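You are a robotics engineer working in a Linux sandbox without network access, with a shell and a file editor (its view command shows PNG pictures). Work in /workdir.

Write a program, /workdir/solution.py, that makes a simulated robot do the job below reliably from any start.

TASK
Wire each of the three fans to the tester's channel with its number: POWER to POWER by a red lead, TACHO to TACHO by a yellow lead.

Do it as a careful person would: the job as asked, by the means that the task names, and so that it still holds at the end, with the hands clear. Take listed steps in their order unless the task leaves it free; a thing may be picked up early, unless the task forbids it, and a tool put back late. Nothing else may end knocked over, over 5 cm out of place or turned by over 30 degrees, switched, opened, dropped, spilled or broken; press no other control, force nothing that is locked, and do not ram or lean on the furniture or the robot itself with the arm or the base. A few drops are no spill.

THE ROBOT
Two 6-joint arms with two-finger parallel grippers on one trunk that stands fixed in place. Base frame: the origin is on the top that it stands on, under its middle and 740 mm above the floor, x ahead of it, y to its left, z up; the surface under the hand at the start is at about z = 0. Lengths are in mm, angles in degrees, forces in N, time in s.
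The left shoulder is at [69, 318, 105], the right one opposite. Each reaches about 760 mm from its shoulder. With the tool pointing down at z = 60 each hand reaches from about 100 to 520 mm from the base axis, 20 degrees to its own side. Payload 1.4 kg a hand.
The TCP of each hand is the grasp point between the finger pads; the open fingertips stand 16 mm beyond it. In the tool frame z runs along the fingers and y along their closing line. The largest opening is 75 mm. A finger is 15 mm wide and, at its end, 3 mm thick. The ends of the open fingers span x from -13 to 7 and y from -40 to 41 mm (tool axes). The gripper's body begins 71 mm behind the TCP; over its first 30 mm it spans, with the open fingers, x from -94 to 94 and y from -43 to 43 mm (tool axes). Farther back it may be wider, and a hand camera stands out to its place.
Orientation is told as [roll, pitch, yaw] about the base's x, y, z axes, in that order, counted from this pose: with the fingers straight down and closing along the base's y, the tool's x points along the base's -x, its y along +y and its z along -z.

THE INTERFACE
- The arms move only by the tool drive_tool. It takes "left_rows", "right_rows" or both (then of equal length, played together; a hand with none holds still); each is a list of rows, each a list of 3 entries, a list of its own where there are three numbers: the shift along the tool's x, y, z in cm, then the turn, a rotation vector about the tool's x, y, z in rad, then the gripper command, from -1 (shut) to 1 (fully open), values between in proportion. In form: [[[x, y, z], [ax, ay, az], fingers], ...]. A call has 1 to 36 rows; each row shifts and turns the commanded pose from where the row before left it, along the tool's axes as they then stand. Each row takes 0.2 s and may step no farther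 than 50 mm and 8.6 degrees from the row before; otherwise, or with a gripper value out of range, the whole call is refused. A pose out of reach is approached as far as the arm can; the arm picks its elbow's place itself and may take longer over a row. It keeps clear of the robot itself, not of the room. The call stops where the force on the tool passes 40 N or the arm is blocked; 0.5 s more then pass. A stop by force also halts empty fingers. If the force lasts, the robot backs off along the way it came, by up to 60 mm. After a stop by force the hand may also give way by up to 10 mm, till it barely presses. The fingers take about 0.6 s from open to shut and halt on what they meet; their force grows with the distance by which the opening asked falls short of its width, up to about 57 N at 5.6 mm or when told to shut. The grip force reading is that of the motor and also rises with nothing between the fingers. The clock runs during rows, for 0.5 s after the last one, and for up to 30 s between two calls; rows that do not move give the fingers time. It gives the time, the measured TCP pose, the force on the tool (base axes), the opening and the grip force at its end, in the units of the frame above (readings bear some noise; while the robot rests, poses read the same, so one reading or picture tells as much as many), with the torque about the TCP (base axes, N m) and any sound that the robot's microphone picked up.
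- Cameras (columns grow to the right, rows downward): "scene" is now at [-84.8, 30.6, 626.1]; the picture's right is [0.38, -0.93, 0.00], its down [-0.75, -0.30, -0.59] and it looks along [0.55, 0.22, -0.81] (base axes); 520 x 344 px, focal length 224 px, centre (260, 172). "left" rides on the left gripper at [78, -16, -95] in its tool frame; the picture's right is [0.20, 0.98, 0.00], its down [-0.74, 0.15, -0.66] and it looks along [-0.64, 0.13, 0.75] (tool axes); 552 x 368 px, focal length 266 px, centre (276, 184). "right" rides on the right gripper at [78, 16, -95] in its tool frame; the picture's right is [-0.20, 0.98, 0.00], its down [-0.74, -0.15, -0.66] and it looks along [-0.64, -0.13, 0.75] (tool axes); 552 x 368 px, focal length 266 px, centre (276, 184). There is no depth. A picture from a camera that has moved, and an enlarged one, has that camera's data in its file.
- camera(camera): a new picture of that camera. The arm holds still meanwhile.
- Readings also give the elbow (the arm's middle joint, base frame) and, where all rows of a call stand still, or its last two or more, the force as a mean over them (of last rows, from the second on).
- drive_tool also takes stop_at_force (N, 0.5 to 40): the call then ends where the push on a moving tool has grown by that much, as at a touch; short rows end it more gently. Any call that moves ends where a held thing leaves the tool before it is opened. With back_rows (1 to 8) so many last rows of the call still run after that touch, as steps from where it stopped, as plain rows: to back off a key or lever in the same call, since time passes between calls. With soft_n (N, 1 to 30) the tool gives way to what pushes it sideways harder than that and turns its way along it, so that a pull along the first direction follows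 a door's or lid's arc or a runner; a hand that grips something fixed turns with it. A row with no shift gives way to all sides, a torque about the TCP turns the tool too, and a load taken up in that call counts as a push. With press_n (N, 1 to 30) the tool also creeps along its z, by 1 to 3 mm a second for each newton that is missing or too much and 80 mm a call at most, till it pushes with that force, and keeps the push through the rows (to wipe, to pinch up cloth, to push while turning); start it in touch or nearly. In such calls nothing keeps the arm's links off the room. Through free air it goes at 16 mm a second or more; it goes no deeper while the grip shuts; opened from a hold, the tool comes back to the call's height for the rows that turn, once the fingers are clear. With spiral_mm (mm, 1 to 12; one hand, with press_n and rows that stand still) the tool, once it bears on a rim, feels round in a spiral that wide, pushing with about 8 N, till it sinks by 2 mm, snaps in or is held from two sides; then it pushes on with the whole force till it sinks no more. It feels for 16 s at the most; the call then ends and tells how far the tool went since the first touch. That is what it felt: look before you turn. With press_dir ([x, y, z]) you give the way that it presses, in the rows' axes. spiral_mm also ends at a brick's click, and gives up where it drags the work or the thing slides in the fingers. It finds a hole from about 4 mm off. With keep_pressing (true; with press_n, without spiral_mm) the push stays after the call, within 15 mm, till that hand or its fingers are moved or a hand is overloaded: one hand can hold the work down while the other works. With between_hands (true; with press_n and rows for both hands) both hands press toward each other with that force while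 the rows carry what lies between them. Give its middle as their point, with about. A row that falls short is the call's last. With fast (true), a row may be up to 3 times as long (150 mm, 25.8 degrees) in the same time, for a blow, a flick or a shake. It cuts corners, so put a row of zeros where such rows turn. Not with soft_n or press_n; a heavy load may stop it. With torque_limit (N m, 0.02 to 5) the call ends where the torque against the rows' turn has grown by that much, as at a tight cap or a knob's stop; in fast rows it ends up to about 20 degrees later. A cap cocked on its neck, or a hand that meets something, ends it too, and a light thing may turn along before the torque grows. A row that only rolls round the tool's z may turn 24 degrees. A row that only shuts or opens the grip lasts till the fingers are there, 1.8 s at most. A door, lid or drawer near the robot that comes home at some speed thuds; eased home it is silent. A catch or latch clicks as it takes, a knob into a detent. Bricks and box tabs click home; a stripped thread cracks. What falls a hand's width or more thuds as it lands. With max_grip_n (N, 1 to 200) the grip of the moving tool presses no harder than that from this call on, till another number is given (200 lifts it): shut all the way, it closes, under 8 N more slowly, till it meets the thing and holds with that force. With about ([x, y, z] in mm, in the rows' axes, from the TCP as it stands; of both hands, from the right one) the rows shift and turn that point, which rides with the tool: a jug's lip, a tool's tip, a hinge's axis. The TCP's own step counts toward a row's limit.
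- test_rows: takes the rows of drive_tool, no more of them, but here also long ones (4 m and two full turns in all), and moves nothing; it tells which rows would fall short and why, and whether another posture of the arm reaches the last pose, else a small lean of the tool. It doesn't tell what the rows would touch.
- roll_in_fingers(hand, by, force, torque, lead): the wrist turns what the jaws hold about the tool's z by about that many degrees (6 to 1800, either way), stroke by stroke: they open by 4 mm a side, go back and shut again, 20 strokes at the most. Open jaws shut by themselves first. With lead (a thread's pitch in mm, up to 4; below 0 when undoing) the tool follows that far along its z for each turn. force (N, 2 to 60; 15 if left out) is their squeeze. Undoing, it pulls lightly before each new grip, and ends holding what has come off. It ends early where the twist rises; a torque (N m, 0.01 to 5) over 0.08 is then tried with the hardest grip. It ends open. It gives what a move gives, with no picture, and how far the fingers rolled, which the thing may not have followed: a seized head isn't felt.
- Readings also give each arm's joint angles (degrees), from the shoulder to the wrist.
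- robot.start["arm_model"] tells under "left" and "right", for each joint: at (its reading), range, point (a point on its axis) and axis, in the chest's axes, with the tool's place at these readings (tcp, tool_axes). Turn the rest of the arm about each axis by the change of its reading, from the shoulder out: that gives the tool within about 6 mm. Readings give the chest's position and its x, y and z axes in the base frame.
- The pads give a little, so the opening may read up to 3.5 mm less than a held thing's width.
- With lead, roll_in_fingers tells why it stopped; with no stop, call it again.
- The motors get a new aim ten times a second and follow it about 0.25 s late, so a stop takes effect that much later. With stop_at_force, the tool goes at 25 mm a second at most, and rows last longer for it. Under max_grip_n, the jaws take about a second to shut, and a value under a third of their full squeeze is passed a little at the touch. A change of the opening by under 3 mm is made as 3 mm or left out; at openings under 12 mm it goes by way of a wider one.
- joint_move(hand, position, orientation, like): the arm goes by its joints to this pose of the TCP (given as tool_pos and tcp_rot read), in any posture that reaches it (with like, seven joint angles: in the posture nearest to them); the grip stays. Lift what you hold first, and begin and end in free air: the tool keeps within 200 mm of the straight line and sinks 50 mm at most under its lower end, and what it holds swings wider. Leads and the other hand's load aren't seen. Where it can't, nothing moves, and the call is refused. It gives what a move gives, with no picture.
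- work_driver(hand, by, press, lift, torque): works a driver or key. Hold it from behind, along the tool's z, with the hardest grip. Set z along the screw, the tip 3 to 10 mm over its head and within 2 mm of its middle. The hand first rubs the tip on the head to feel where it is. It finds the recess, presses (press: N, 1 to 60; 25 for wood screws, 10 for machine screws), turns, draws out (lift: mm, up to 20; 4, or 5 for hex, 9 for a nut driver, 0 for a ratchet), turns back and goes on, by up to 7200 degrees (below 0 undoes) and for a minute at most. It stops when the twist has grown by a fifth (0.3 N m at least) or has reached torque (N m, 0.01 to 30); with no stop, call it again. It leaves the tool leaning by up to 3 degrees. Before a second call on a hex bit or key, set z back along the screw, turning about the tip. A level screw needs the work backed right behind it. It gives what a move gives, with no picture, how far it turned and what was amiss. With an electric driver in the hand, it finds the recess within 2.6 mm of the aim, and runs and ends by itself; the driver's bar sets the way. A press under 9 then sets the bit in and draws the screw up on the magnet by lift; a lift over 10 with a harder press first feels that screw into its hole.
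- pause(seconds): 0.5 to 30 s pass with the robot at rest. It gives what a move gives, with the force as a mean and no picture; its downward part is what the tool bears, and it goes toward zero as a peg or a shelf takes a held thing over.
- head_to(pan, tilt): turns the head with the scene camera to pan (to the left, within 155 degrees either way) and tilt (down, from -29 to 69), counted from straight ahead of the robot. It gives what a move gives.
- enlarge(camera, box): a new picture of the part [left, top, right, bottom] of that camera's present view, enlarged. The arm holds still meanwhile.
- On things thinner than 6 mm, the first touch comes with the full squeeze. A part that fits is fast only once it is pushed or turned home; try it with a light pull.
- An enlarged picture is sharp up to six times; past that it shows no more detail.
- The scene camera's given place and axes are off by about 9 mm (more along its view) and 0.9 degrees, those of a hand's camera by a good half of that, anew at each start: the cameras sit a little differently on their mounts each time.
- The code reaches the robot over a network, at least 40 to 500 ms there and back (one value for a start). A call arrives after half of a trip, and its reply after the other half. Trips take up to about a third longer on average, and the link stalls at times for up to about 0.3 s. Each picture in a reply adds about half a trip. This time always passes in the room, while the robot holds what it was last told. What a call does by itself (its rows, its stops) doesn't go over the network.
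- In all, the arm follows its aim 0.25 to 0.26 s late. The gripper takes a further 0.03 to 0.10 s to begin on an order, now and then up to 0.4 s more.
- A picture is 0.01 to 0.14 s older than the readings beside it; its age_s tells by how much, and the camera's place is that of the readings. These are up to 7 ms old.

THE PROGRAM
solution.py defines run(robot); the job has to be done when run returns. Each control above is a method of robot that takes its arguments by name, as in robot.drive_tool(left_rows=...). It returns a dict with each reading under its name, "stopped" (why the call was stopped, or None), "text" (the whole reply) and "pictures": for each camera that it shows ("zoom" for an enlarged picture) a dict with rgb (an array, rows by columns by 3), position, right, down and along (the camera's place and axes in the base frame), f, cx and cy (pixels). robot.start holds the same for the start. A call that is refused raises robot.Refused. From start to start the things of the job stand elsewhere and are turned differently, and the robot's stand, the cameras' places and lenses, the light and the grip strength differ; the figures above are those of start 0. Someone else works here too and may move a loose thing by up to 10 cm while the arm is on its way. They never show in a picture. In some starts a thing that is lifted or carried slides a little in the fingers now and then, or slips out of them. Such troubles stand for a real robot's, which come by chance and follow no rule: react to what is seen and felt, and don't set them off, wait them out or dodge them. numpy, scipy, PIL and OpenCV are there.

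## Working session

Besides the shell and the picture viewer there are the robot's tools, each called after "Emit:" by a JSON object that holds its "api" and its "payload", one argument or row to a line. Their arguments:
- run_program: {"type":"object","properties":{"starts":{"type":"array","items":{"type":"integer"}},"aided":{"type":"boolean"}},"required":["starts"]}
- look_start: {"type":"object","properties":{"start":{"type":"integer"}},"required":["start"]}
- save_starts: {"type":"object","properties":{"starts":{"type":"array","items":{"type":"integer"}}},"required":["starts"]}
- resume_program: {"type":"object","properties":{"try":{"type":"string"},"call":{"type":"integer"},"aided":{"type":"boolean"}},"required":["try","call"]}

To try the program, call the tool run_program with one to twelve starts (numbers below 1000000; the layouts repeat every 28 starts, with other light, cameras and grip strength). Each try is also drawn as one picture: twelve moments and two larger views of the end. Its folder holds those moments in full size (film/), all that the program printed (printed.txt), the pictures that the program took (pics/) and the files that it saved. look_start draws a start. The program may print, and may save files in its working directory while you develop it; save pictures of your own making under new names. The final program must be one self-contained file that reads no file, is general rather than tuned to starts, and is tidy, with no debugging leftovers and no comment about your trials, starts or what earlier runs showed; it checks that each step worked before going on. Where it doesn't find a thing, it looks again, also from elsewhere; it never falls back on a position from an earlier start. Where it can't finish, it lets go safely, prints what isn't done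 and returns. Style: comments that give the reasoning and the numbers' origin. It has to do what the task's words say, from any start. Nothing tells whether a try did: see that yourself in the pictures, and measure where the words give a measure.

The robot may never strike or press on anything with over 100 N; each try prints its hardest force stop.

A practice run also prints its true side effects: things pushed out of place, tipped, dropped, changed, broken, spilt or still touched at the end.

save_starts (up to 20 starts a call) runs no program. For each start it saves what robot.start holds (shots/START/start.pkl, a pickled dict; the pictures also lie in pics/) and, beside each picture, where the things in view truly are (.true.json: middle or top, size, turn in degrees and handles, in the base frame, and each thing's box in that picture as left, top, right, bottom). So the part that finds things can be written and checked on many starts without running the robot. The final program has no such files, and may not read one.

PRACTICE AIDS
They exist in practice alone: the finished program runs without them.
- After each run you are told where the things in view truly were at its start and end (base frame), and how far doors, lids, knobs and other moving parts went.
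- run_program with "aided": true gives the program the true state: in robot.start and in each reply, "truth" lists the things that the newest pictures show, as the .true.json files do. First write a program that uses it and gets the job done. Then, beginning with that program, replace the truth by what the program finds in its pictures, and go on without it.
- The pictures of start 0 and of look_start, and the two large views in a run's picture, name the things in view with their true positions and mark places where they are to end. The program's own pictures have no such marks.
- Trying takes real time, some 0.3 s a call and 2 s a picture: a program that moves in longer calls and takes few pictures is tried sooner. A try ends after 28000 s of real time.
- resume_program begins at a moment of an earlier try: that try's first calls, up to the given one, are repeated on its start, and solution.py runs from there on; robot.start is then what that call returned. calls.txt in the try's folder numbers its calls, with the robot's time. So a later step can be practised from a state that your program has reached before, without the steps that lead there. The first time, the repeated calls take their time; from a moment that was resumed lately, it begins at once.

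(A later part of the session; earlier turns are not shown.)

```bash
cd /workdir; sed -n 420,900p solution.py
```

```text
def blank_jacks(view, seated):
    """Take the discs and the seated plugs out of the colour masks."""
    for jack, place in JACKS.items():
        if view.inside(view.project(place), -20 * view.scale(place)) and view.scale(place) < 50:
            for shape in [SPOKES * DISC_RADIUS] + [SEATED_PLUG] * (jack in seated):
                view.mask[jack[2]] &= ~silhouette(view, place + shape, 2 * view.scale(place))


def hide_fingers(view, tool, opening, margin):
    for finger in finger_shapes(opening):
        view.hidden |= silhouette(view, tool(finger), margin * view.scale(tool(FINGERTIP)))


def hide_other_colour(view, colour, px):
    """A cord of the other colour may cross in front of the plug."""
    other = view.mask["red" if colour == "yellow" else "yellow"].astype(np.uint8)
    kernel = np.ones((int(1.5 * px) | 1,) * 2, np.uint8)
    view.hidden |= cv2.dilate(cv2.erode(other, kernel), kernel, iterations=2) > 0


def likeness(view, colour, plug, shifts=np.zeros((1, 3))):
    return sum(weight * sample(view.mask[name or colour], view.project(shifts[:, None] + plug(points))).mean(1)
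               for name, weight, points in PLUG_PATTERN)


def spot_plugs(view, colour, height):
    """Scores and rough poses of what looks like plugs, taken to be at that height."""
    depth = cv2.distanceTransform(view.mask[colour].astype(np.uint8), cv2.DIST_L2, 3)
    uv = np.argwhere(depth > 1.2)[:, ::-1]
    uv = uv[unit(view.rays(uv))[:, 2] < -0.3]
    centres = view.on_plane(uv, height)
    # Only where the colour is thicker than a cord, and thinner than a bin.
    thickness = depth[uv[:, 1], uv[:, 0]] * ((centres - view.pose.p) @ view.pose.R[:, 2]) / view.f
    centres = centres[(thickness > 4) & (thickness < 16)]
    centres = centres[np.unique(np.round(centres / 1.5), axis=0, return_index=True)[1]][:20000]
    if len(centres) == 0:
        return []
    # A plug lies flat, or on its pin with the rear held up by the cord.
    attitudes = [(direction, slope) for slope in (0, 40) for direction in range(0, 360, 10)]
    scores = np.zeros((len(centres), len(attitudes)))
    for k, (direction, slope) in enumerate(attitudes):
        scores[:, k] = likeness(view, colour, lying(0 * Z, direction, slope), centres) - slope / 200
    found = []
    while scores.max() > 0.85:
        i, k = np.unravel_index(scores.argmax(), scores.shape)
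        plug = lying(centres[i], *attitudes[k])
        found.append((float(scores[i, k]), plug))
        taken = silhouette(view, plug(BODY_SHAPE), 3.5 * view.scale(centres[i]))
        scores[sample(taken, view.project(centres)) > 0.5] = 0
    return found


def outline(view, colour, region):
    """Up to 160 exact points on the region's edge, where the colour really ends and nothing hides it."""
    contour = max(cv2.findContours(region.astype(np.uint8), cv2.RETR_EXTERNAL, cv2.CHAIN_APPROX_NONE)[0], key=len)
    points = contour[:, 0].astype(float)
    n = int(np.clip(len(points) / 80, 2, 5))
    tangent = np.roll(points, -n, 0) - np.roll(points, n, 0) + 1e-6
    across = unit(tangent[:, ::-1] * [-1, 1]) * (n + 1)
    uv, found = falling_edges(view.tint[colour], points - across, points + across)
    inner, outer = (sample(view.tint[colour], uv + sign * across) for sign in (-1, 1))
    uv = uv[found & view.inside(uv, 2) & (outer < 0.6 * inner) & (sample(view.hidden, uv) < 0.5)]
    return uv[::len(uv) // 160 + 1]


def nearest_on_silhouette(view, plug, shape, uv):
    """For each pixel: how far outside the shape it is, the shape's nearest point and the outline's normal there."""
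    corners = view.project(plug(shape))
    first = cv2.convexHull(corners.astype(np.float32), returnPoints=False)[:, 0]
    second = np.roll(first, -1)
    edges = corners[second] - corners[first] + 1e-9
    normals = unit(edges[:, ::-1] * [1, -1])
    distances = uv @ normals.T - (corners[first] * normals).sum(1)
    k = distances.argmax(1)
    share = np.clip(((uv - corners[first[k]]) * edges[k]).sum(1) / (edges[k] ** 2).sum(1), 0, 1)[:, None]
    return distances.max(1), shape[first[k]] * (1 - share) + shape[second[k]] * share, normals[k]


def fit_plug(view, uv, guess, sigma, d):
    """Improve the offset d from the guess till the model's outline lies on these pixels. Returns d and the quality."""
    scale = view.scale(guess.p)
    noise = 0.3 + 0.03 * scale  # pixels: the edge's own scatter, and the model's error
    for tolerance in np.geomspace(5, 0.1, 14) * scale:
        plug = guess.nudged(d)
        body, relief = (nearest_on_silhouette(view, plug, shape, uv) for shape in (BODY_SHAPE, RELIEF_SHAPE))
        # Seen from behind, the relief cuts a notch out of the colour; its depth is the best clue to the plug's pitch.
        notch = (plug.inverse()(view.pose.p)[2] < -BODY_LENGTH) & (-relief[0] > body[0])
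        points, normals = (np.where(notch[:, None], relief[k], body[k]) for k in (1, 2))

        def misfit(d):
            return ((uv - view.project(guess.nudged(d)(points))) * normals).sum(1)

        d = improve(misfit, d, np.asarray(sigma, float), 3 * noise, max(tolerance, 1.5 * noise))
    return d, float(np.mean(np.abs(misfit(d)) < 2.5 * noise))


def refine_plug(view, colour, guess, sigma):
    """The pose and quality of the plug near a guess that may be off by sigma (three shifts, three turns)."""
    px = view.scale(guess.p)

    def disc(mm):
        return cv2.getStructuringElement(cv2.MORPH_ELLIPSE, (int(mm * px) | 1,) * 2)

    # Wipe out the cords, which are under 6 mm thick, and give the body its corners back.
    solid = cv2.morphologyEx(view.mask[colour].astype(np.uint8), cv2.MORPH_OPEN, disc(6))
    solid = cv2.dilate(solid, disc(4)) & view.mask[colour]
    d, quality = np.zeros(6), 0.0
    for margin in (7, 2):
        region = solid & silhouette(view, guess.nudged(d)(BODY_SHAPE), margin * px)
        if region.sum() < 0.3 * BODY_LENGTH * BODY_WIDTH * px ** 2:
            return guess, 0.0
        uv = outline(view, colour, region)
        if guess.inverse()(view.pose.p)[2] > 0 and len(uv):  # seen from the front, the pin covers part of the body
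            pin = np.vstack([SPOKES * 3.5, SPOKES * 3.5 + Z * PIN[colour]])
            uv = uv[sample(silhouette(view, guess.nudged(d)(pin), 0), uv) < 0.5]
        if len(uv) < 20:
            return guess, 0.0
        d, quality = fit_plug(view, uv, guess, sigma, d)
    return guess.nudged(d), quality


def fit_flat(view, colour, guess):
    """Fit a plug that lies flat on the first surface that the line of sight meets."""
    uv = view.project(guess(MIDDLE))
    for level in (PANEL_Z, PLATE_Z, 0.0):
        middle = view.on_plane(uv, level + BODY_WIDTH / 2)
        if support(middle) >= level:
            break
    return refine_plug(view, colour, lying(middle, heading(guess.R[:, 2])), [8, 8, 3, 2, 2, 15])


def fit_any_way(view, colour, guess):
    """Also allow for a plug that its cord tips or rolls. A freer fit always looks better, so it has a handicap."""
    flat = fit_flat(view, colour, guess)
    if flat[1] > 0.85:
        return flat
    fits = [refine_plug(view, colour, lying(guess(MIDDLE), heading(guess.R[:, 2]), slope, roll), [15] * 3 + [20] * 3)
            for slope in (-20, 10, 45) for roll in (0, 30, 60)]
    fits = [(pose, quality - 0.08) for pose, quality in fits if pose(MIDDLE)[2] > support(pose(MIDDLE))]
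    return max([flat] + fits, key=lambda fit: fit[1])


def right_way_round(view, colour, plug):
    """The body looks the same from both ends; relief and cord tell them apart. Returns the pose and its likeness."""
    options = []
    for axis in (plug.R[:, 2], -plug.R[:, 2]):
        across = unit(np.cross(axis, view.pose.p - plug.p))
        facing = Pose(plug(MIDDLE) + axis * BODY_LENGTH / 2, np.array([np.cross(across, axis), across, axis]).T)
        options.append(float(likeness(view, colour, facing)[0]))
    return (plug if options[0] >= options[1] else plug @ Pose(2 * MIDDLE, turn(X * 180))), max(options)


def held_plug(view, colour, guess, pitch_sigma):
    """Fit the plug in the fingers; view.pose is in the tool frame.

    The pads centre and square the plug, so it can only slide and pitch between them. A fit off their middle is wrong.
    """
    centred = Pose(guess.p * [1, 0, 1], turn(Y * pitch_of(guess)))
    hold, quality = refine_plug(view, colour, centred, [6, 0.25, 6, 0.5, pitch_sigma, 0.5])
    return hold, quality * (abs(hold.p[1]) < 0.9)


def standing_proud(view, jack, yaw):
    """How far the plug stands out of the jack: inf if the jack is empty, None if the view doesn't tell."""
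    place, colour, px = JACKS[jack], jack[2], view.scale(JACKS[jack])

    def covered(points):
        return sample(view.mask[colour], view.project(place + points)).mean()

    if covered(np.vstack([SPOKES * 3 + Z * z for z in (20, 26)])) < 0.25 and covered(SPOKES * 9) > 0.6:
        return np.inf  # the disc is in plain view, with no body above it
    view.hidden |= silhouette(view, place + SPOKES * DISC_RADIUS, px)
    hide_other_colour(view, colour, px)
    fits = [refine_plug(view, colour, Pose(place + z * Z, tool_axes(yaw)), [0.5, 0.5, 5, 1, 1, 10]) for z in (0, 6)]
    plug, quality = max(fits, key=lambda fit: fit[1])
    return plug.p[2] - PANEL_Z if quality > 0.7 else None


# ---------------------------------------------------------------------------------------------------------------------
# The arms
# ---------------------------------------------------------------------------------------------------------------------

# Links and ranges are those of robot.start["arm_model"]. The six joints: swing, shoulder, elbow, and the wrist's pitch,
# yaw and roll. The swing is trimmed to what is needed, and the elbow's range ends short of the stretched arm, where the
# soft joints can't be steered finely.
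ARM_BASE = {"left": np.array([60.0, 300.0, 105.0]), "right": np.array([60.0, -300.0, 105.0])}
SHOULDER, UPPER_ARM, FOREARM, FOREARM_BEND, WRIST = 20.0, 264.0, 252.2, 13.76, 74.0
WRIST_TO_TCP = np.array([44.0, 0.0, 166.3])
JOINT_RANGE = np.array([[-140, -88, 32, -88, -88, -118], [140, 118, 175, 88, 88, 118]])
LEAST_REACH = 50  # a wrist right over the swing's axis leaves the swing undefined, and behind it the arm would flip
FOLDED = np.array([-35.0, 112.0, 84.0, 0.0, 0.0])  # all but the swing: the hand drawn in, well above the cords
DOWN = np.diag([-1.0, 1.0, -1.0])  # the tool's axes at zero roll, pitch and yaw
FULL_OPENING = 75.0
# Capsules, by two ends and a radius, measured in pictures: the trunk, the head's mast, the arms' bases and their feet.
ROBOT_BODY = np.array([[0, 0, 0, 0, 0, 60, 65], [0, 0, 150, -110, 0, 600, 25]]
                      + [[x, y, 0, x, y, 120, 55] for x, y, _ in ARM_BASE.values()]
                      + [[x, y - 72, 35, x, y + 72, 35, 52] for x, y, _ in ARM_BASE.values()])
UPPER_ARM_RADIUS = 52

# Clearances: from the fixed things, from the robot itself, the lesser of these (solid), and from the wired cords.
Room = collections.namedtuple("Room", "solid things robot cords")


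class Trouble(Exception):
    """A step didn't work out."""


SETBACKS = (Trouble, ValueError, IndexError, cv2.error)  # a fit to a useless picture may end in one of the last three


def tool_axes(yaw, tilt=0.0):
    """Fingers down, then tilted toward the heading yaw; the camera is on the other side."""
    return turn(Z * yaw) @ turn(-Y * tilt) @ DOWN


def link_slopes(q):
    return np.radians([q[1], q[1] + q[2] - FOREARM_BEND, q[1] + q[2] + q[3]])


def reach(q):
    """How far the wrist is ahead of the swing's axis."""
    return SHOULDER + np.sin(link_slopes(q)) @ [UPPER_ARM, FOREARM, WRIST]


def forward(side, q):
    """The tool's pose, and the places of the elbow and the two wrist joints."""
    swing, slopes = turn(Z * q[0]), link_slopes(q)
    links = np.array([np.sin(slopes), 0 * slopes, np.cos(slopes)]).T * [[UPPER_ARM], [FOREARM], [WRIST]]
    joints = ARM_BASE[side] + (SHOULDER * X + np.cumsum(links, 0)) @ swing.T
    axes = swing @ turn(Y * (q[1] + q[2] + q[3])) @ turn(X * q[4]) @ turn(Z * q[5])
    return Pose(joints[-1] + axes @ WRIST_TO_TCP, axes), joints


def inverse(side, pose):
    """The joint angles, elbow up, whatever their ranges."""
    wrist = pose(-WRIST_TO_TCP) - ARM_BASE[side]
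    swing = heading(wrist)
    m = turn(-Z * swing) @ pose.R
    slope = (np.degrees(np.arctan2(m[0, 2], m[2, 2])) + 45) % 360 - 45
    r = np.hypot(*wrist[:2]) - SHOULDER - WRIST * np.sin(np.radians(slope))
    z = wrist[2] - WRIST * np.cos(np.radians(slope))
    cosine = np.clip((r * r + z * z - UPPER_ARM ** 2 - FOREARM ** 2) / (2 * UPPER_ARM * FOREARM), -1, 1)
    bend = np.arccos(cosine)
    lift = np.degrees(np.arctan2(r, z) - np.arctan2(FOREARM * np.sin(bend), UPPER_ARM + FOREARM * cosine))
    elbow = np.degrees(bend) + FOREARM_BEND
    return np.array([swing, lift, elbow, slope - lift - elbow, np.degrees(np.arcsin(np.clip(-m[1, 2], -1, 1))),
                     np.degrees(np.arctan2(m[1, 0], m[1, 1]))])


def slack(q):
    """The least travel that any joint has left; a degree at the shoulder moves the wrist by up to 7 mm."""
    return float(min((q - JOINT_RANGE[0]).min(), (JOINT_RANGE[1] - q).min(), (reach(q) - LEAST_REACH) / 7))


def within_range(q, margin=1):
    """Shoulder and wrist make up for what the elbow lacks, so that the hand falls short but doesn't dive."""
    overstretch = max(JOINT_RANGE[0, 2] + margin - q[2], 0)
    q = q + overstretch * np.array([0, -0.5, 1, -0.5, 0, 0])
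    return np.clip(q, JOINT_RANGE[0] + margin, JOINT_RANGE[1] - margin)


def eased(steps):
    """Shares of a way, gentle at both ends, with no stride longer than 1 / steps."""
    n = int(steps * np.pi / 2) + 1
    return (1 - np.cos(np.pi * np.arange(1, n + 1) / n)) / 2


def straight(start, goal, step):
    d = start.offset_to(goal)
    steps = max(np.linalg.norm(d[:3]) / step, np.linalg.norm(d[3:]) / min(7.0, step))  # a row may turn 8.6 degrees
    return [start.nudged(d * share) for share in eased(steps)]


def apart(a, b):
    """A degree counts as the 3.5 mm by which it moves the wrist."""
    return np.linalg.norm(a.offset_to(b) * [1, 1, 1, 3.5, 3.5, 3.5])


def box_distance(points, boxes):
    d = np.abs(points[:, None] - boxes.mean(1)) - np.ptp(boxes, axis=1) / 2
    return (np.linalg.norm(np.maximum(d, 0), axis=-1) + np.minimum(d.max(-1), 0)).min(1)


def capsule_distance(points, capsules):
    offsets, spans = points[:, None] - capsules[:, :3], capsules[:, 3:6] - capsules[:, :3]
    shares = np.clip((offsets * spans).sum(-1) / (spans ** 2).sum(-1), 0, 1)
    return (np.linalg.norm(offsets - shares[..., None] * spans, axis=-1) - capsules[:, 6]).min(1)


class Arm:
    """One arm with its hand and camera.

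    read (the reading) and aim (the sum of all rows sent) are tool poses in the robot's own terms. here and target are
    what these truly amount to in the station's frame, by the errors that the camera has revealed so far.
    """

    def __init__(self, rig, side):
        self.rig, self.side = rig, side
        self.aim = self.read
        self.adrift = False  # whether the robot's commanded pose may have parted from aim
        self.cornered = False  # whether the robot broke off the last move so as not to meet itself
        self.opening = FULL_OPENING
        self.held = None  # the held plug's pose in the tool frame
        picture = rig.call("camera", camera=side)["pictures"][side]
        self.mount = self.read.inverse() @ picture_pose(picture)
        self.lens = View(picture, self.mount)
        self.errors = np.zeros(9)  # of the six joints' readings, and of the station's x, y and yaw
        self.sightings = []

    # ----- Where the arm is

    def reading(self, name):
        return self.rig.reply[f"{self.side}_{name}"]

    @property
    def read(self):
        angles = Rotation.from_euler("xyz", self.reading("tcp_rot"), degrees=True)
        return Pose(self.reading("tool_pos"), angles.as_matrix() @ DOWN)

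    def station(self, errors=None):
        e = self.errors if errors is None else errors
        return self.rig.station.nudged(np.array([e[6], e[7], 0, 0, 0, e[8]]))

    def place(self, q, errors=None):
        e = self.errors if errors is None else errors
        return self.station(e).inverse() @ forward(self.side, q + e[:6])[0]

    def joints_for(self, goal):
        return inverse(self.side, self.station() @ goal) - self.errors[:6]

    @property
    def joints(self):
        return inverse(self.side, self.read)

    @property
    def here(self):
        return self.place(self.joints)

    @property
    def target(self):
        return self.place(inverse(self.side, self.aim))

    @property
    def base(self):
        return self.station().inverse()(ARM_BASE[self.side])

    def look(self, point=None, span=None):
        """A picture; with a point, enlarged to about span mm across it."""
        here = self.here
        picture = self.rig.picture(self.side, self.lens, None if point is None else here.inverse()(point), span)
        return View(picture, here @ self.mount)

    def orient(self, search=30):
        """Take a picture, and learn from the discs in it where the hand is. Returns it, and whether that worked."""
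        view = self.look()
        if not self.sightings:  # till then, arm and scene camera together may be off by half the discs' spacing
            search, station = 45, find_station(view)
            view.pose = station.inverse() @ view.pose if station else view.pose
        located = locate_camera(view, search, self.rig.seated) >= ENOUGH_RIM
        if located:
            self.learn(view.pose @ self.mount.inverse())
        view.pose = self.here @ self.mount
        return view, located

    def learn(self, seen):
        """Fit the errors to the last sightings of the hand.

        They change with posture and load, so the newest sighting is met exactly; older ones, good for some 4 mm and a
        degree, tell how to share it among the joints. The priors are the stated errors of arm and scene camera.
        """
        self.sightings = self.sightings[-15:] + [(self.joints, seen)]
        noise = np.tile([4.0] * 3 + [1.0] * 3, (len(self.sightings), 1))
        noise[-1] /= 30

        def misfit(e):
            return (np.array([pose.offset_to(self.place(q, e)) for q, pose in self.sightings]) / noise).ravel()

        for _ in range(2):
            self.errors = improve(misfit, self.errors, np.array([2.0] * 6 + [12, 12, 1.5]), 1.0, 1e3)

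    def calibrate(self):
        """Find the camera's place on the hand by the open fingertips; before a dark background, turn and look again.

        It is off by some 5 mm. Over twice that may be a wrong patch, so it has to show before another background too.
        """
        self.opening, earlier = FULL_OPENING, []
        for offset in (0, 25, -25, 50, -50):
            self.fold(offset)
            view = self.look(self.here(FINGERTIP), 150)
            view.pose = self.mount
            error = mount_error(view, self.reading("width"))
            if error is None:
                continue
            if np.abs(error).max() < 10 or any(np.linalg.norm(error - other) < 1.5 for other in earlier):
                self.mount = self.lens.pose = self.mount.shifted(error)
                return
            earlier.append(error)
        raise Trouble("the hand's camera can't make out the fingertips")

    # ----- What it must keep clear of

    def spheres(self, opening=None):
        """The hand as spheres in the tool frame (centre, radius): fingers, body, wrist, camera, and the held plug."""
        w = (self.opening if opening is None else opening) / 2
        finger = [[5, w + 2, 14, 2], [-11, w + 2, 8, 2], [0, w + 5, -15, 7], [-22, w + 5, -15, 7],
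                  [-3, w + 12, -42, 10], [-45, w + 12, -42, 10],
                  [-8, 29, -72, 18], [-44, 29, -72, 18], [-80, 29, -72, 18]]
        camera = self.mount.p + [7, 0, -9]
        rest = [[-44, 0, -120, 35], [-44, 0, -166, 40], [*camera, 18], [45, camera[1], -112, 8]]
        if self.held and opening is None:
            rest += [[*self.held([0, 0, z]), 7] for z in (-10, 7)]
        return np.vstack([finger, np.array(finger) * [1, -1, 1, 1], rest])

    def parked(self, side, offset=0.0):
        """Drawn in, and turned outward square to the station, so that neither hand nor elbow is near it."""
        bearing = heading(self.rig.station([100, 0, 0]) - ARM_BASE[side])
        return np.r_[np.clip(bearing + 90 * np.sign(ARM_BASE[side][1]) + offset, -130, 130), FOLDED]

    def other_arm(self):
        """Capsules round the other arm, which is parked while this one works. Its elbow is the bulkiest part."""
        side = "left" if self.side == "right" else "right"
        pose, joints = forward(side, self.parked(side))
        chain = np.vstack([ARM_BASE[side], joints, pose.p])
        return np.c_[chain[:-1], chain[1:], [65, 110, 65, 65]]

    def room(self, q, opening=None):
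        """The clearances in that posture; with an opening given, those of the bare hand."""
        pose, joints = forward(self.side, q + self.errors[:6])
        spheres = self.spheres(opening)
        points = np.vstack([pose(spheres[:, :3]), joints, (joints[0] + joints[1]) / 2])
        radii = np.r_[spheres[:, 3], 45, 45, 45, 35]
        upper_arm = np.r_[ARM_BASE[self.side] + turn(Z * q[0]) @ X * SHOULDER, joints[0], UPPER_ARM_RADIUS]
        robot = np.r_[capsule_distance(points[:-4], np.vstack([ROBOT_BODY, upper_arm])) - radii[:-4],
                      capsule_distance(points, self.other_arm) - radii]
        points = self.station().inverse()(points)
        # The fingertips are steered by sight and have to work near walls and on the mat, so they need no margin.
        boxes = box_distance(points, self.rig.obstacles) - radii + 6 * (radii < 3)
        things = min(boxes.min(), (points[:, 2] - radii)[radii > 7].min())
        return Room(min(things, robot.min()), things, robot.min(), (box_distance(points, self.rig.cords) - radii).min())

    # ----- Moving

    def drive(self, poses, **options):
        """Send the poses (in the robot's terms) as rows. Returns whether the arm got through them."""
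        for first in range(0, len(poses), 36):
            part = [self.aim] + poses[first:first + 36]
            fingers = 2 * self.opening / FULL_OPENING - 1
            rows = [[(step.p / 10).tolist(), np.radians(turn_of(step.R)).tolist(), fingers]
                    for step in (a.inverse() @ b for a, b in zip(part, part[1:]))]
            reply = self.rig.call("drive_tool", **{self.side + "_rows": rows}, **options)
            # A stop resets the commanded pose to the measured one; a row that falls short ends the call near that row.
            short = re.search(r"out of reach.*?row (\d+)", reply["text"])
            reached = part[int(short[1]) - 1:int(short[1]) + 1] if short else part[-1:]
            self.aim = self.read if reply["stopped"] else min(reached, key=lambda pose: apart(pose, self.read))
            self.adrift |= bool(short or reply["stopped"] or "press_n" in options)
            if reply["stopped"] or apart(self.aim, part[-1]) > 25:
                self.cornered = "would meet" in reply["text"]
                return False
        return True

    def regain_aim(self):
        """Rows are relative, so an unknown offset would stay for good; a joint move is absolute and clears it."""
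        angles = Rotation.from_matrix(self.aim.R @ DOWN.T).as_euler("xyz", degrees=True)
        with contextlib.suppress(Trouble):
            reply = self.rig.call("joint_move", hand=self.side, position=self.aim.p.tolist(),
                                  orientation=angles.tolist(), like=list(self.reading("joint angles")))
            self.adrift = bool(reply["stopped"])
        if self.adrift and self.rig.reply["stopped"]:
            self.aim = self.read

    def go(self, *goals, step=20.0):
        """In straight lines, by step mm a row at most; two rows at rest let the arm catch up."""
        poses, start = [], self.aim
        for goal in goals:
            poses += straight(start, forward(self.side, within_range(self.joints_for(goal)))[0], step)
            start = poses[-1]
        if not self.drive(poses + poses[-1:] * 2):
            raise Trouble("the arm was stopped")
```

```bash
cd /workdir; sed -n 900,1400p solution.py
```

```text
    def correct(self, goal, step=6.0):
        """Move the aim by what the hand still lacks, which makes up for sag and friction."""
        if np.linalg.norm(self.reading("wrist_force")) > 20:  # more than friction: going on would only add to it
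            raise Trouble("the hand is held back by something")
        self.go(self.target.nudged(self.here.offset_to(goal)), step=step)

    def through(self, postures, speed=1.0):
        """In straight lines of the joints, which keeps them in range; 35 mm and 7 degrees are safely within a row."""
        poses, start = [], inverse(self.side, self.aim)
        for end in postures:
            coarse = [forward(self.side, start + (end - start) * s)[0] for s in np.linspace(0, 1, 11)]
            steps = np.reshape([a.offset_to(b) for a, b in zip(coarse, coarse[1:])], (-1, 2, 3))
            shares = eased(10 * (np.linalg.norm(steps, axis=2) / [35.0, 7.0]).max() / speed)
            poses += [forward(self.side, start + (end - start) * share)[0] for share in shares]
            start = end
        if not self.drive(poses + poses[-1:] * 3):
            raise Trouble("the arm was stopped on its way")

    def detours(self, q):
        """Postures by way of which the arm may leave or reach q, with their costs. Lifting a plug drags its lead."""
        pose, lift_cost = forward(self.side, q)[0], 4 if self.held else 0.4
        found = [(0, q), (5000, np.r_[q[0], FOLDED])]
        for up, inward in ((30, 0), (70, 0), (120, 0), (180, 0), (250, 0), (20, 60), (90, 120), (180, 190)):
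            aside = inverse(self.side, pose.shifted(turn(Z * q[0]) @ [-inward, 0, up]))
            if min(reach(q) - inward, reach(within_range(aside, 4))) > LEAST_REACH:
                found.append((up * lift_cost + inward * 15, within_range(aside, 4)))
        return [(cost, tuple(posture)) for cost, posture in found]

    def route(self, goal, leeway):
        """The postures of the best way that touches nothing solid; it keeps 20 mm off, and off the cords, if it can."""
        start, end = tuple(inverse(self.side, self.aim)), tuple(within_range(self.joints_for(goal)))
        needed = min(3.0, self.room(start).solid - 2, self.room(end).solid - 2) - leeway

        @functools.lru_cache(None)
        def strain(a, b):
            degrees = np.abs(np.subtract(b, a) * [1, 1, 1, 0.5, 0.5, 0.3]).max()  # the wrist has shorter levers
            solid, _, _, cords = np.array([self.room(q) for q in np.linspace(a, b, int(degrees / 3) + 2)]).T
            nearness = np.maximum(20 - solid, 0) ** 2 / 4 + np.clip(10 - cords, 0, 30)
            return degrees * nearness.mean() if solid.min() >= needed else np.inf

        best = (np.inf, None)
        ways = [(a + b, [start, first, last, end]) for a, first in self.detours(start) for b, last in self.detours(end)]
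        for cost, way in sorted(ways):
            for leg in (0, 2, 1):
                if cost < best[0]:
                    cost += strain(way[leg], way[leg + 1])
            best = min(best, (cost, way), key=lambda option: option[0])
        if best[1] is None:
            raise Trouble("no clear way for the arm")
        return [np.array(b) for a, b in zip(best[1], best[1][1:]) if a != b]

    def get_clear(self):
        """The robot's idea of its own bulk isn't known exactly, so try the big joints in turn for a way out."""
        q = inverse(self.side, self.aim)
        ends = [within_range(q + degrees * joint) for joint in np.eye(6)[:3] for degrees in (-8, 8)]
        for end in sorted(ends, key=lambda end: -self.room(end).robot)[:4]:
            things = [self.room(posture).things for posture in np.linspace(q, end, 5)]
            if self.cornered and min(things) >= min(things[0], 10):
                self.cornered = False
                with contextlib.suppress(Trouble):
                    self.through([end], 0.5)
        self.cornered = False

    def travel(self, goal, speed=1.0):
        if self.cornered:
            self.get_clear()
        if self.adrift:
            self.regain_aim()
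        try:
            way = self.route(goal, 0)
        except Trouble:  # hemmed in: use up the margins of the spheres and boxes, slowly
            way, speed = self.route(goal, 8), 0.25
        self.through(way, speed)

    def fold(self, offset=0.0):
        self.travel(self.place(np.r_[inverse(self.side, self.aim)[0], FOLDED]))
        self.through([self.parked(self.side, offset)])

    def grip(self, opening, force=None):
        self.opening = opening
        self.drive([self.aim], **({"max_grip_n": force} if force else {}))

    def holds(self, thicker_than):
        return self.opening == 0 and thicker_than < self.reading("width") < 22  # a plug with a cord beside it at most


class Rig:
    """The robot, and what is known of the station."""

    def __init__(self, robot):
        self.robot, self.reply = robot, robot.start
        self.station = None  # in the base frame, as the scene camera saw it
        self.seated = {}  # jack: the hand's yaw with which its plug went in
        self.proud = {}  # jack: how far its plug was seen to stand out
        self.snaps = 0  # a plug snaps as it goes home,
        self.pops = 0  # and pops as it comes out; these are the ones that haven't been looked into
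        self.arms = {side: Arm(self, side) for side in ARM_BASE}

    def call(self, control, **arguments):
        try:
            reply = getattr(self.robot, control)(**arguments)
        except self.robot.Refused as refusal:
            raise Trouble(f"{control} was refused: {refusal}") from None
        if "left_tool_pos" in reply:
            self.reply = reply
        heard = str(reply.get("heard", ""))
        self.snaps += "snap" in heard
        self.pops += "pop" in heard
        return reply

    def picture(self, camera, lens, point, span):
        if point is None:
            return self.call("camera", camera=camera)["pictures"][camera]
        half = lens.size / 2 * np.clip(span * lens.scale(point) / lens.size[0], 1 / 6, 1)  # sharp up to six times
        middle = np.clip(lens.project(point), half, lens.size - half)
        box = np.r_[middle - half, middle + half].round().astype(int).tolist()
        return self.call("enlarge", camera=camera, box=box)["pictures"]["zoom"]

    @property
    def obstacles(self):
        """The fixed things, and the seated plugs with their reliefs and the stiff beginning of their cords."""
        plugs = [[JACKS[jack] - [9, 9, 0], JACKS[jack] + [9, 9, 45]] for jack in self.seated]
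        return np.vstack([STATION_BOXES, BENCH_BOXES, np.reshape(plugs, (-1, 2, 3))])

    @property
    def cords(self):
        """The space that the wired cords may take: they arch up from their plugs, toward the fans and outward."""
        arches = [np.sort([place - [20, 25 * np.sign(place[1]), 0], place + [90, 90 * np.sign(place[1]), 120]], 0)
                  for place in map(JACKS.get, self.seated)]
        return np.vstack([BENCH_BOXES, np.reshape(arches, (-1, 2, 3))])


# ---------------------------------------------------------------------------------------------------------------------
# Looking round with the hand's camera
# ---------------------------------------------------------------------------------------------------------------------

# A view's worth by its angle from the vertical. A plug's place on the mat is best seen from above; its height in a jack
# from the side, but not so flat that others are in front.
FROM_ABOVE = ([37, 66], [1, 0])
FROM_THE_SIDE = ([25, 40, 55, 68], [0, 1, 1, 0])
HOME = 1.8  # half of the 3.5 mm by which a plug stands out that is caught at the detent, or sits on a cord


class Plug:
    """A loose plug as it was seen. It is sure if the camera's own place was checked in the same picture."""

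    def __init__(self, colour, pose, quality):
        self.colour, self.pose, self.quality = colour, pose, quality
        self.sure = True

    @property
    def p(self):
        return self.pose(MIDDLE)

    @property
    def axis(self):
        return self.pose.R[:, 2]


def places(low, high):
    """Where a plug's middle may be, over that part of the bench."""
    points = plane_grid(low, high, 0, 35).reshape(-1, 3)
    points[:, 2] = [support(point) + BODY_WIDTH / 2 for point in points]
    return points[(points[:, 2] < 60) & (box_distance(points, BENCH_BOXES) > 0)]


def in_sight(arm, pose, points, slant):
    """How well the camera would see each point (0 to 1), past the fingers, the station and the arm's base."""
    camera = pose @ arm.mount
    uv = arm.lens.project(points, camera)
    tips = arm.lens.project(FINGERTIP + np.outer([-1, 1], Y) * (arm.opening / 2))
    below = uv[:, 1] - tips[:, 1].min()  # the fingers fill a wedge that widens from their tips down the picture
    fingers = (below > -12) & (np.abs(uv[:, 0] - tips[:, 0].mean()) < 110 + 0.9 * below)
    sight = camera.p - points
    distance = np.linalg.norm(sight, axis=1)
    along = points[:, None] + sight[:, None] * np.array([0.08, 0.15, 0.25, 0.35, 0.5])[:, None]
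    hidden = (box_distance(along.reshape(-1, 3), STATION_BOXES) < 8).reshape(len(points), -1).any(1)
    hidden |= (np.linalg.norm(along[..., :2] - arm.base[:2], axis=2) < 55).any(1)
    ahead = -sight @ camera.R[:, 2] > 0
    seen_at = np.degrees(np.arccos(sight[:, 2] / distance))
    quality = np.interp(seen_at, *slant) * np.clip(330 / distance, 0, 1)  # at 330 mm a plug is 11 pixels wide
    return quality * (arm.lens.inside(uv, 20) & ahead & ~fingers & ~hidden)


def viewpoint(arm, points, weights, slant, tried):
    """The tool's pose for the best look at the points, away from the places tried; and how well it sees each."""
    centre = np.average(points, 0, weights)
    directions = [(0, 0)] + list(itertools.product((18, 36, 50), range(0, 360, 30)))
    now, best = arm.joints, (0.0, None, None)
    # First with their centre in the free upper middle of the picture; if that shows little, also off to a side.
    for distances, pixels in (((260, 340), [(276, 105)]), ((200, 300, 400), [(130, 120), (276, 70), (420, 120)])):
        for distance, pixel, (off_vertical, bearing) in itertools.product(distances, pixels, directions):
            ray = unit(np.r_[(pixel - arm.lens.centre) / arm.lens.f, 1])
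            aimed = turn(unit(np.cross(ray, Z)) * np.degrees(np.arccos(ray[2])))
            for roll in range(0, 360, 20):
                axes = turn(Z * bearing) @ turn(Y * (180 - off_vertical)) @ turn(Z * roll)
                camera = Pose(centre - distance * axes[:, 2], axes @ aimed)
                pose = camera @ arm.mount.inverse()
                q = arm.joints_for(pose)
                if slack(q) < 6 or pose.p[2] < 130:  # the fingers stay above seated plugs and heaped cords
                    continue
                seen = in_sight(arm, pose, points, slant)
                novelty = min([1] + [0.1 + np.linalg.norm(camera.p - place) / 120 for place in tried])
                worth = np.average(seen, weights=weights) * novelty * (1 - np.abs(q - now).max() / 1500)
                if worth > best[0] and np.all(np.greater(arm.room(q), Room(solid=0, things=30, robot=15, cords=30))):
                    best = (worth, pose, seen)
        if best[0] > 0.2:
            break
    if best[1] is None:
        raise Trouble("no place to look from")
    return best[1:]


def go_and_look(arm, points, weights, tried, slant=FROM_ABOVE):
    """Look from a new place; from the next best, if the arm doesn't get there. Returns as orient and viewpoint do."""
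    arm.opening = FULL_OPENING
    for _ in range(3):
        pose, seen = viewpoint(arm, points, weights, slant, tried)
        tried.append((pose @ arm.mount).p)
        with contextlib.suppress(Trouble):
            arm.travel(pose)
            return (*arm.orient(), seen)
    raise Trouble("can't get to a place to look from")


def see_plugs(arm, view, known, wanted):
    """The loose plugs in a view. A doubtful one of a wanted colour gets an enlarged picture of its own."""
    blank_jacks(view, arm.rig.seated)
    hide_fingers(view, arm.here, arm.opening, 1.5)
    found = []
    for colour in PIN:
        for score, guess in spot_plugs(view, colour, BODY_WIDTH / 2):
            if box_distance(guess(MIDDLE)[None], BENCH_BOXES)[0] < 0:
                continue
            pose, quality = fit_flat(view, colour, guess)
            uv = view.project(guess(MIDDLE))
            seen_before = any(np.linalg.norm(view.project(other.p) - uv) < 12 * view.scale(other.p)
                              for other in known if other.colour == colour and other.quality > 0.85)
            # Over 1.15, there is more of a plug than a patch of colour, which the station has plenty of.
            likely = score > 1.15 or box_distance(guess(MIDDLE)[None], STATION_BOXES)[0] > 35
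            if quality > 0.7 and score > 1.15:
                found.append(Plug(colour, pose, quality))
            elif colour in wanted and likely and not seen_before and np.linalg.norm(guess.p - view.pose.p) < 450:
                close = arm.look(guess(MIDDLE), 110)
                blank_jacks(close, arm.rig.seated)
                hide_fingers(close, arm.here, arm.opening, 1.5)
                pose, quality = fit_any_way(close, colour, guess)
                pose, score = right_way_round(close, colour, pose)
                if quality > 0.5 and score > 1.1:
                    found.append(Plug(colour, pose, quality))
    return found


def merged(known, seen):
    """Of two sightings of one plug the better counts.

    Two plugs can't be nearer than their width. But a sighting that isn't sure may be off by some 5 degrees at 400 mm,
    and one from afar may have the plug the wrong way round.
    """
    plugs = known
    for plug in seen:
        vague = [other for other in known if not (plug.sure and other.sure) and abs(plug.axis @ other.axis) > 0.95]
        off = {other: np.linalg.norm(plug.p - other.p) for other in plugs if other.colour == plug.colour}
        same = sorted((other for other in off if off[other] < (36 if other in vague else 12)), key=off.get)[:1]
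        plugs = [other for other in plugs if other not in same]
        plugs.append(max(same + [plug], key=lambda plug: (plug.sure, plug.quality)))
    return plugs


def survey(arm, points, weights, wanted, enough):
    """Look for plugs from up to six places, each chosen for what the others haven't shown, till enough are found."""
    plugs, tried = [], []
    for count in range(1, 7):
        view, located, seen = go_and_look(arm, points, weights, tried)
        found = see_plugs(arm, view, plugs, wanted)
        for plug in found:
            plug.sure = located
        plugs = merged(plugs, found)
        if enough(plugs, count):
            break
        weights = weights * ((1 - seen) ** 2 + 0.01)
    return plugs


def verify(arm, seated):
    """Measure how far these plugs stand out of their jacks, and put that on record. Returns those that weren't seen.

    A cord that touches a plug's outline can make it seem higher, so it takes two views to call one proud.
    """
    heights, tried = {jack: [] for jack in seated}, []
    for count in range(10):
        jacks = [jack for jack, found in heights.items() if len(found) < 2 and min(found, default=np.inf) > HOME]
        if not jacks:
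            break
        points = np.array([JACKS[jack] + Z * BODY_LENGTH for jack in jacks])
        weights = np.ones(len(jacks))
        weights[count % len(jacks)] += len(jacks) * (count > 1)  # after two views for all, favour each in turn
        try:
            _, located, seen = go_and_look(arm, points, weights, tried, FROM_THE_SIDE)
        except Trouble:
            break
        for jack, point, worth in zip(jacks, points, seen):
            if worth > 0.15 and located:
                height = standing_proud(arm.look(point - 10 * Z, 100), jack, arm.rig.seated[jack])
                heights[jack] += [] if height is None else [height]
    for jack, found in heights.items():
        if found:
            arm.rig.proud.pop(jack, None)
        if found and min(found) == np.inf:
            del arm.rig.seated[jack]
        elif len(found) > 1 and min(found) > HOME:
            arm.rig.proud[jack] = min(found)
    return [jack for jack, found in heights.items() if not found]


# ---------------------------------------------------------------------------------------------------------------------
# Picking up
# ---------------------------------------------------------------------------------------------------------------------

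# The pads' very ends go on the rear third of the body. The plug then swings about that point when its front is pushed,
# and once it is in line with the fingers, these end 13 mm above the pin, clear of the panel.
GRIP_ON_PLUG = np.array([0.0, 0.0, -20.0])
GRIP_ON_TOOL = np.array([-3.0, 0.0, 9.0])
PICK_OPENING = 30.0  # 8 mm to spare on each side, yet narrow enough to pass between a lead's two plugs
FINGER_ENDS = np.array([[x, side * (PICK_OPENING / 2 + 1.5), z]
                        for x, z in ((4, 16), (-3, 13), (-11, 9)) for side in (-1, 1)])
PLUG_ALONE = 14.8  # a body reads 13 to 14 mm; more is a grip on its corners, or on a cord as well
UPRIGHT = 38  # the greatest pitch at which the wrist can still set a held plug upright over a jack


def body_distance(points):
    """From a plug's body, in its frame."""
    half = np.array([BODY_WIDTH, BODY_WIDTH, BODY_LENGTH]) / 2
    return np.linalg.norm(np.maximum(np.abs(points - MIDDLE) - half, 0), axis=-1)


def nominal_hold(pitch):
    axes = turn(Y * pitch)
    return Pose(GRIP_ON_TOOL - axes @ GRIP_ON_PLUG, axes)


def hover(plug, axes, height):
    """Short of the grip, midway between straight up and back along the fingers."""
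    return Pose(plug.pose(GRIP_ON_PLUG) - axes @ GRIP_ON_TOOL + height * unit(Z - axes[:, 2]), axes)


def grasp_pose(plug, axes, neighbours):
    """The pose for the grip, how far it was raised to stay off the ground, and the fingers' distance from other plugs.

    It goes up to 4 mm deeper where the ground allows, and off centre where a neighbour is in a finger's way.
    """
    pose = Pose(plug.pose(GRIP_ON_PLUG) - axes @ GRIP_ON_TOOL, axes)
    near = [plug] + [other for other in neighbours if np.linalg.norm(other.p - plug.p) < 50]

    def room(shift):
        ends = pose(FINGER_ENDS + shift * Y)
        return min(6, *(body_distance(other.pose.inverse()(ends)).min() for other in near)) - abs(shift) / 20

    shift = max((0, 3, -3, 6, -6, 8.5, -8.5), key=room)
    sunk = max(support(end) - end[2] for end in pose(FINGER_ENDS + shift * Y))
    return pose.shifted(axes[:, 1] * shift + Z * max(sunk, -4)), sunk, room(shift)


def plan_grasp(arm, plug, neighbours, keep=None):
    """The cost and the tool's axes of the best grip; of similar ones, that nearest to the axes keep.

    Best is a grip that can go straight to a jack. Next, one with the pin to the camera's side, which can be stood up at
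    the wall. Any other only serves to lay the plug down better. The pads should meet the body's faces squarely.
    """
    options = []
    for pitch in (25, 35, 48, 62, 70, 80, 90, 100, 115, -35, -48, -62, -70, -80, -90, -100, -110, -120, -130):
        for roll, skew in itertools.product(range(0, 360, 10), (0, 12, -12, 24, -24)):
            axes = plug.pose.R @ turn(Z * roll) @ turn(X * skew) @ turn(-Y * pitch)
            lean = abs((roll + 45) % 90 - 45)
            work = 0 if 0 < pitch < UPRIGHT else 15 if 0 < pitch <= 100 else 75
            cost = work + skew ** 2 / 20 + lean ** 2 / 12 + max(abs(pitch) - 62, 0) ** 2 / 50
            # Within 45 degrees of the vertical; within 31 to the side where the gripper's body would meet the mat.
            if axes[2, 2] < -0.7 and axes[2, 0] < 0.52:
                options.append((cost + (0 if keep is None else np.linalg.norm(axes - keep) * 10), axes))
    best = (np.inf, None)
    for cost, axes in sorted(options, key=lambda option: option[0]):
        if cost > best[0]:
            break
        pose, sunk, beside = grasp_pose(plug, axes, neighbours)
        q = arm.joints_for(pose)
        travel = min(slack(q), slack(arm.joints_for(hover(plug, axes, 30))))
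        if travel < 3 or sunk > 7:
            continue
        room = arm.room(q, PICK_OPENING)
        if room.solid > 0:
            cost += 3 * max(10 - travel, 0) + 5 * max(8 - room.solid, 0) + 5 * max(2 - beside, 0)
            cost += max(-room.cords, 0) / 1.5 + 4 * max(50 - q[2], 0)  # the last for an arm that is nearly stretched
            best = min(best, (cost, axes), key=lambda option: option[0])
    return best


def relocate(arm, plug, neighbours):
    """The plug and its neighbours as they are seen now, from close by; someone may have moved them meanwhile."""
    view = arm.look(plug.p, 130)
    blank_jacks(view, arm.rig.seated)
    hide_fingers(view, arm.here, arm.opening, 1.5)
    spots = [Plug(colour, pose, score) for colour in PIN for score, pose in spot_plugs(view, colour, plug.p[2])]
    off = {spot: np.linalg.norm(spot.p - plug.p) + 15 * np.linalg.norm(spot.axis - plug.axis) for spot in spots}
    near = sorted((spot for spot in spots if spot.colour == plug.colour and off[spot] < 40), key=off.get)
    for spot in near[:1] + [plug]:
        found = Plug(plug.colour, *fit_any_way(view, plug.colour, spot.pose))
        if found.quality > 0.55:
            seen = [Plug(other.colour, other.pose.shifted(found.p - spot.p), other.quality) for other in spots
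                    if other.quality > 1.1 and np.linalg.norm(other.p - spot.p) > 11]
            known = [Plug(other.colour, other.pose.shifted(found.p - plug.p), other.quality) for other in neighbours]
            return found, seen + [old for old in known if all(np.linalg.norm(old.p - new.p) > 11 for new in seen)]
    raise Trouble(f"the {plug.colour} plug isn't where it was seen")


def measure_hold(arm, colour, pitch_sigma):
    """Check that the plug is still in the fingers, and see how it sits now. Returns whether it could be made out."""
    if not arm.holds(9):
        raise Trouble(f"the {colour} plug has left the fingers")
    view = arm.look(arm.here(arm.held(MIDDLE)), 75)
    view.pose = arm.mount
    hide_fingers(view, Pose(0 * Z, np.eye(3)), 13, 0.9)
    hide_other_colour(view, colour, view.scale(FINGERTIP))
    hold, quality = held_plug(view, colour, arm.held, pitch_sigma)
    if pitch_sigma > 5 or quality < 0.75:  # it may have swung about the pads by more than a fit can follow
        pivot = arm.held(GRIP_ON_PLUG)
        for by in (15, -12, 35, 60, 85):
            axes = turn(Y * by) @ arm.held.R
            fit = held_plug(view, colour, Pose(pivot - axes @ GRIP_ON_PLUG, axes), max(pitch_sigma, 8))
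            hold, quality = max((hold, quality), fit, key=lambda fit: fit[1])
    if quality > 0.72:
        arm.held = hold
    return quality > 0.72


def find_hold(arm, colour):
    """Measure a hold that may have changed a lot; where a cord is in the way, look again from higher up."""
    for _ in range(3):
        if measure_hold(arm, colour, 15):
            return
        arm.go(arm.target.shifted([-15, 0, 20]), step=12)
    raise Trouble(f"lost sight of the {colour} plug in the fingers")


def pick(arm, plug, neighbours):
    """Close in on the plug, looking afresh at each stop, and lift it by 45 mm."""
    arm.opening, axes = PICK_OPENING + 10, None  # wider while looking, so that the fingers don't cover the plug
    for _ in range(3):
        last, axes = axes, plan_grasp(arm, plug, neighbours, axes)[1]
        if axes is None:
            raise Trouble(f"no way to grip the {plug.colour} plug")
        if last is not None and np.linalg.norm(turn_of(axes @ last.T)) < 25:
            break
        arm.travel(hover(plug, axes, 45))
        plug, neighbours = relocate(arm, plug, neighbours)
    close = hover(plug, axes, 22)
    if arm.room(arm.joints_for(close)).things < 8:  # beside a wall: narrow at once, and straight from above
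        arm.opening, close = PICK_OPENING, grasp_pose(plug, axes, neighbours)[0].shifted(22 * Z)
    arm.correct(close, step=8)
    arm.opening = PICK_OPENING
    direction = heading(plug.axis)
    plug, neighbours = relocate(arm, plug, neighbours)
    axes = turn(Z * np.clip(wrap(heading(plug.axis) - direction), -10, 10)) @ axes
    goal = grasp_pose(plug, axes, neighbours)[0]
    for height in (20, 17, -3):  # twice just above the body, to get in line; then down till the fingertips touch
        arm.correct(goal.shifted(height * Z), step=8)
    arm.grip(0, force=20)
    arm.go(arm.target.shifted(15 * Z), step=8)
    if not 11 < arm.reading("width") < PLUG_ALONE:
        arm.grip(PICK_OPENING)
        raise Trouble(f"missed the {plug.colour} plug")
    arm.held = nominal_hold(pitch_of(Pose(0 * Z, axes.T @ plug.pose.R)))
    arm.go(arm.target.shifted(30 * Z), step=12)
    measure_hold(arm, plug.colour, 2)


# ---------------------------------------------------------------------------------------------------------------------
# Keeping the leads in order. A side is 1 for the left of the station and -1 for its right.
# ---------------------------------------------------------------------------------------------------------------------

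# A cord is about 380 mm long. With one end in a jack it arches up first, which leaves this much to reach over the mat.
TETHER = 240
EMPTY_JAWS = 0.2  # shut on nothing they read up to 0.1 mm; a cord sinks into the pads' ends, and may read just 0.3
FOOTPRINT = patch(range(-36, 16, 3), range(-15, 16, 3))  # of a plug with a finger on each side


def unfitness(arm, place, direction, neighbours):
    """How bad a place on the mat is for a plug that is to be picked up again: for the arm, and for the other leads."""
    postures = {tilt: arm.joints_for(Pose(place + 3 * Z, tool_axes(direction + 180, tilt))) for tilt in (-15, 5)}
    leads = [other.p - np.outer([-10, 20, 50, 80, 110, 140], other.axis) for other in neighbours]
    crowding = sum(max(60 - np.linalg.norm(lead - place, axis=1).min(), 0) for lead in leads)
    return crowding + min(tilt + 15 + 4 * max(20 - slack(q), 0) + 2 * max(25 - arm.room(q, PICK_OPENING).solid, 0)
                          for tilt, q in postures.items())


def reaching(arm, place, tilts):
    """The hand at that place, facing away from its base, with the first of the tilts that leaves the joints free."""
    poses = [Pose(place, tool_axes(heading(place - arm.base), tilt)) for tilt in tilts]
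    return max(poses, key=lambda pose: min(slack(arm.joints_for(pose)), 10))
```

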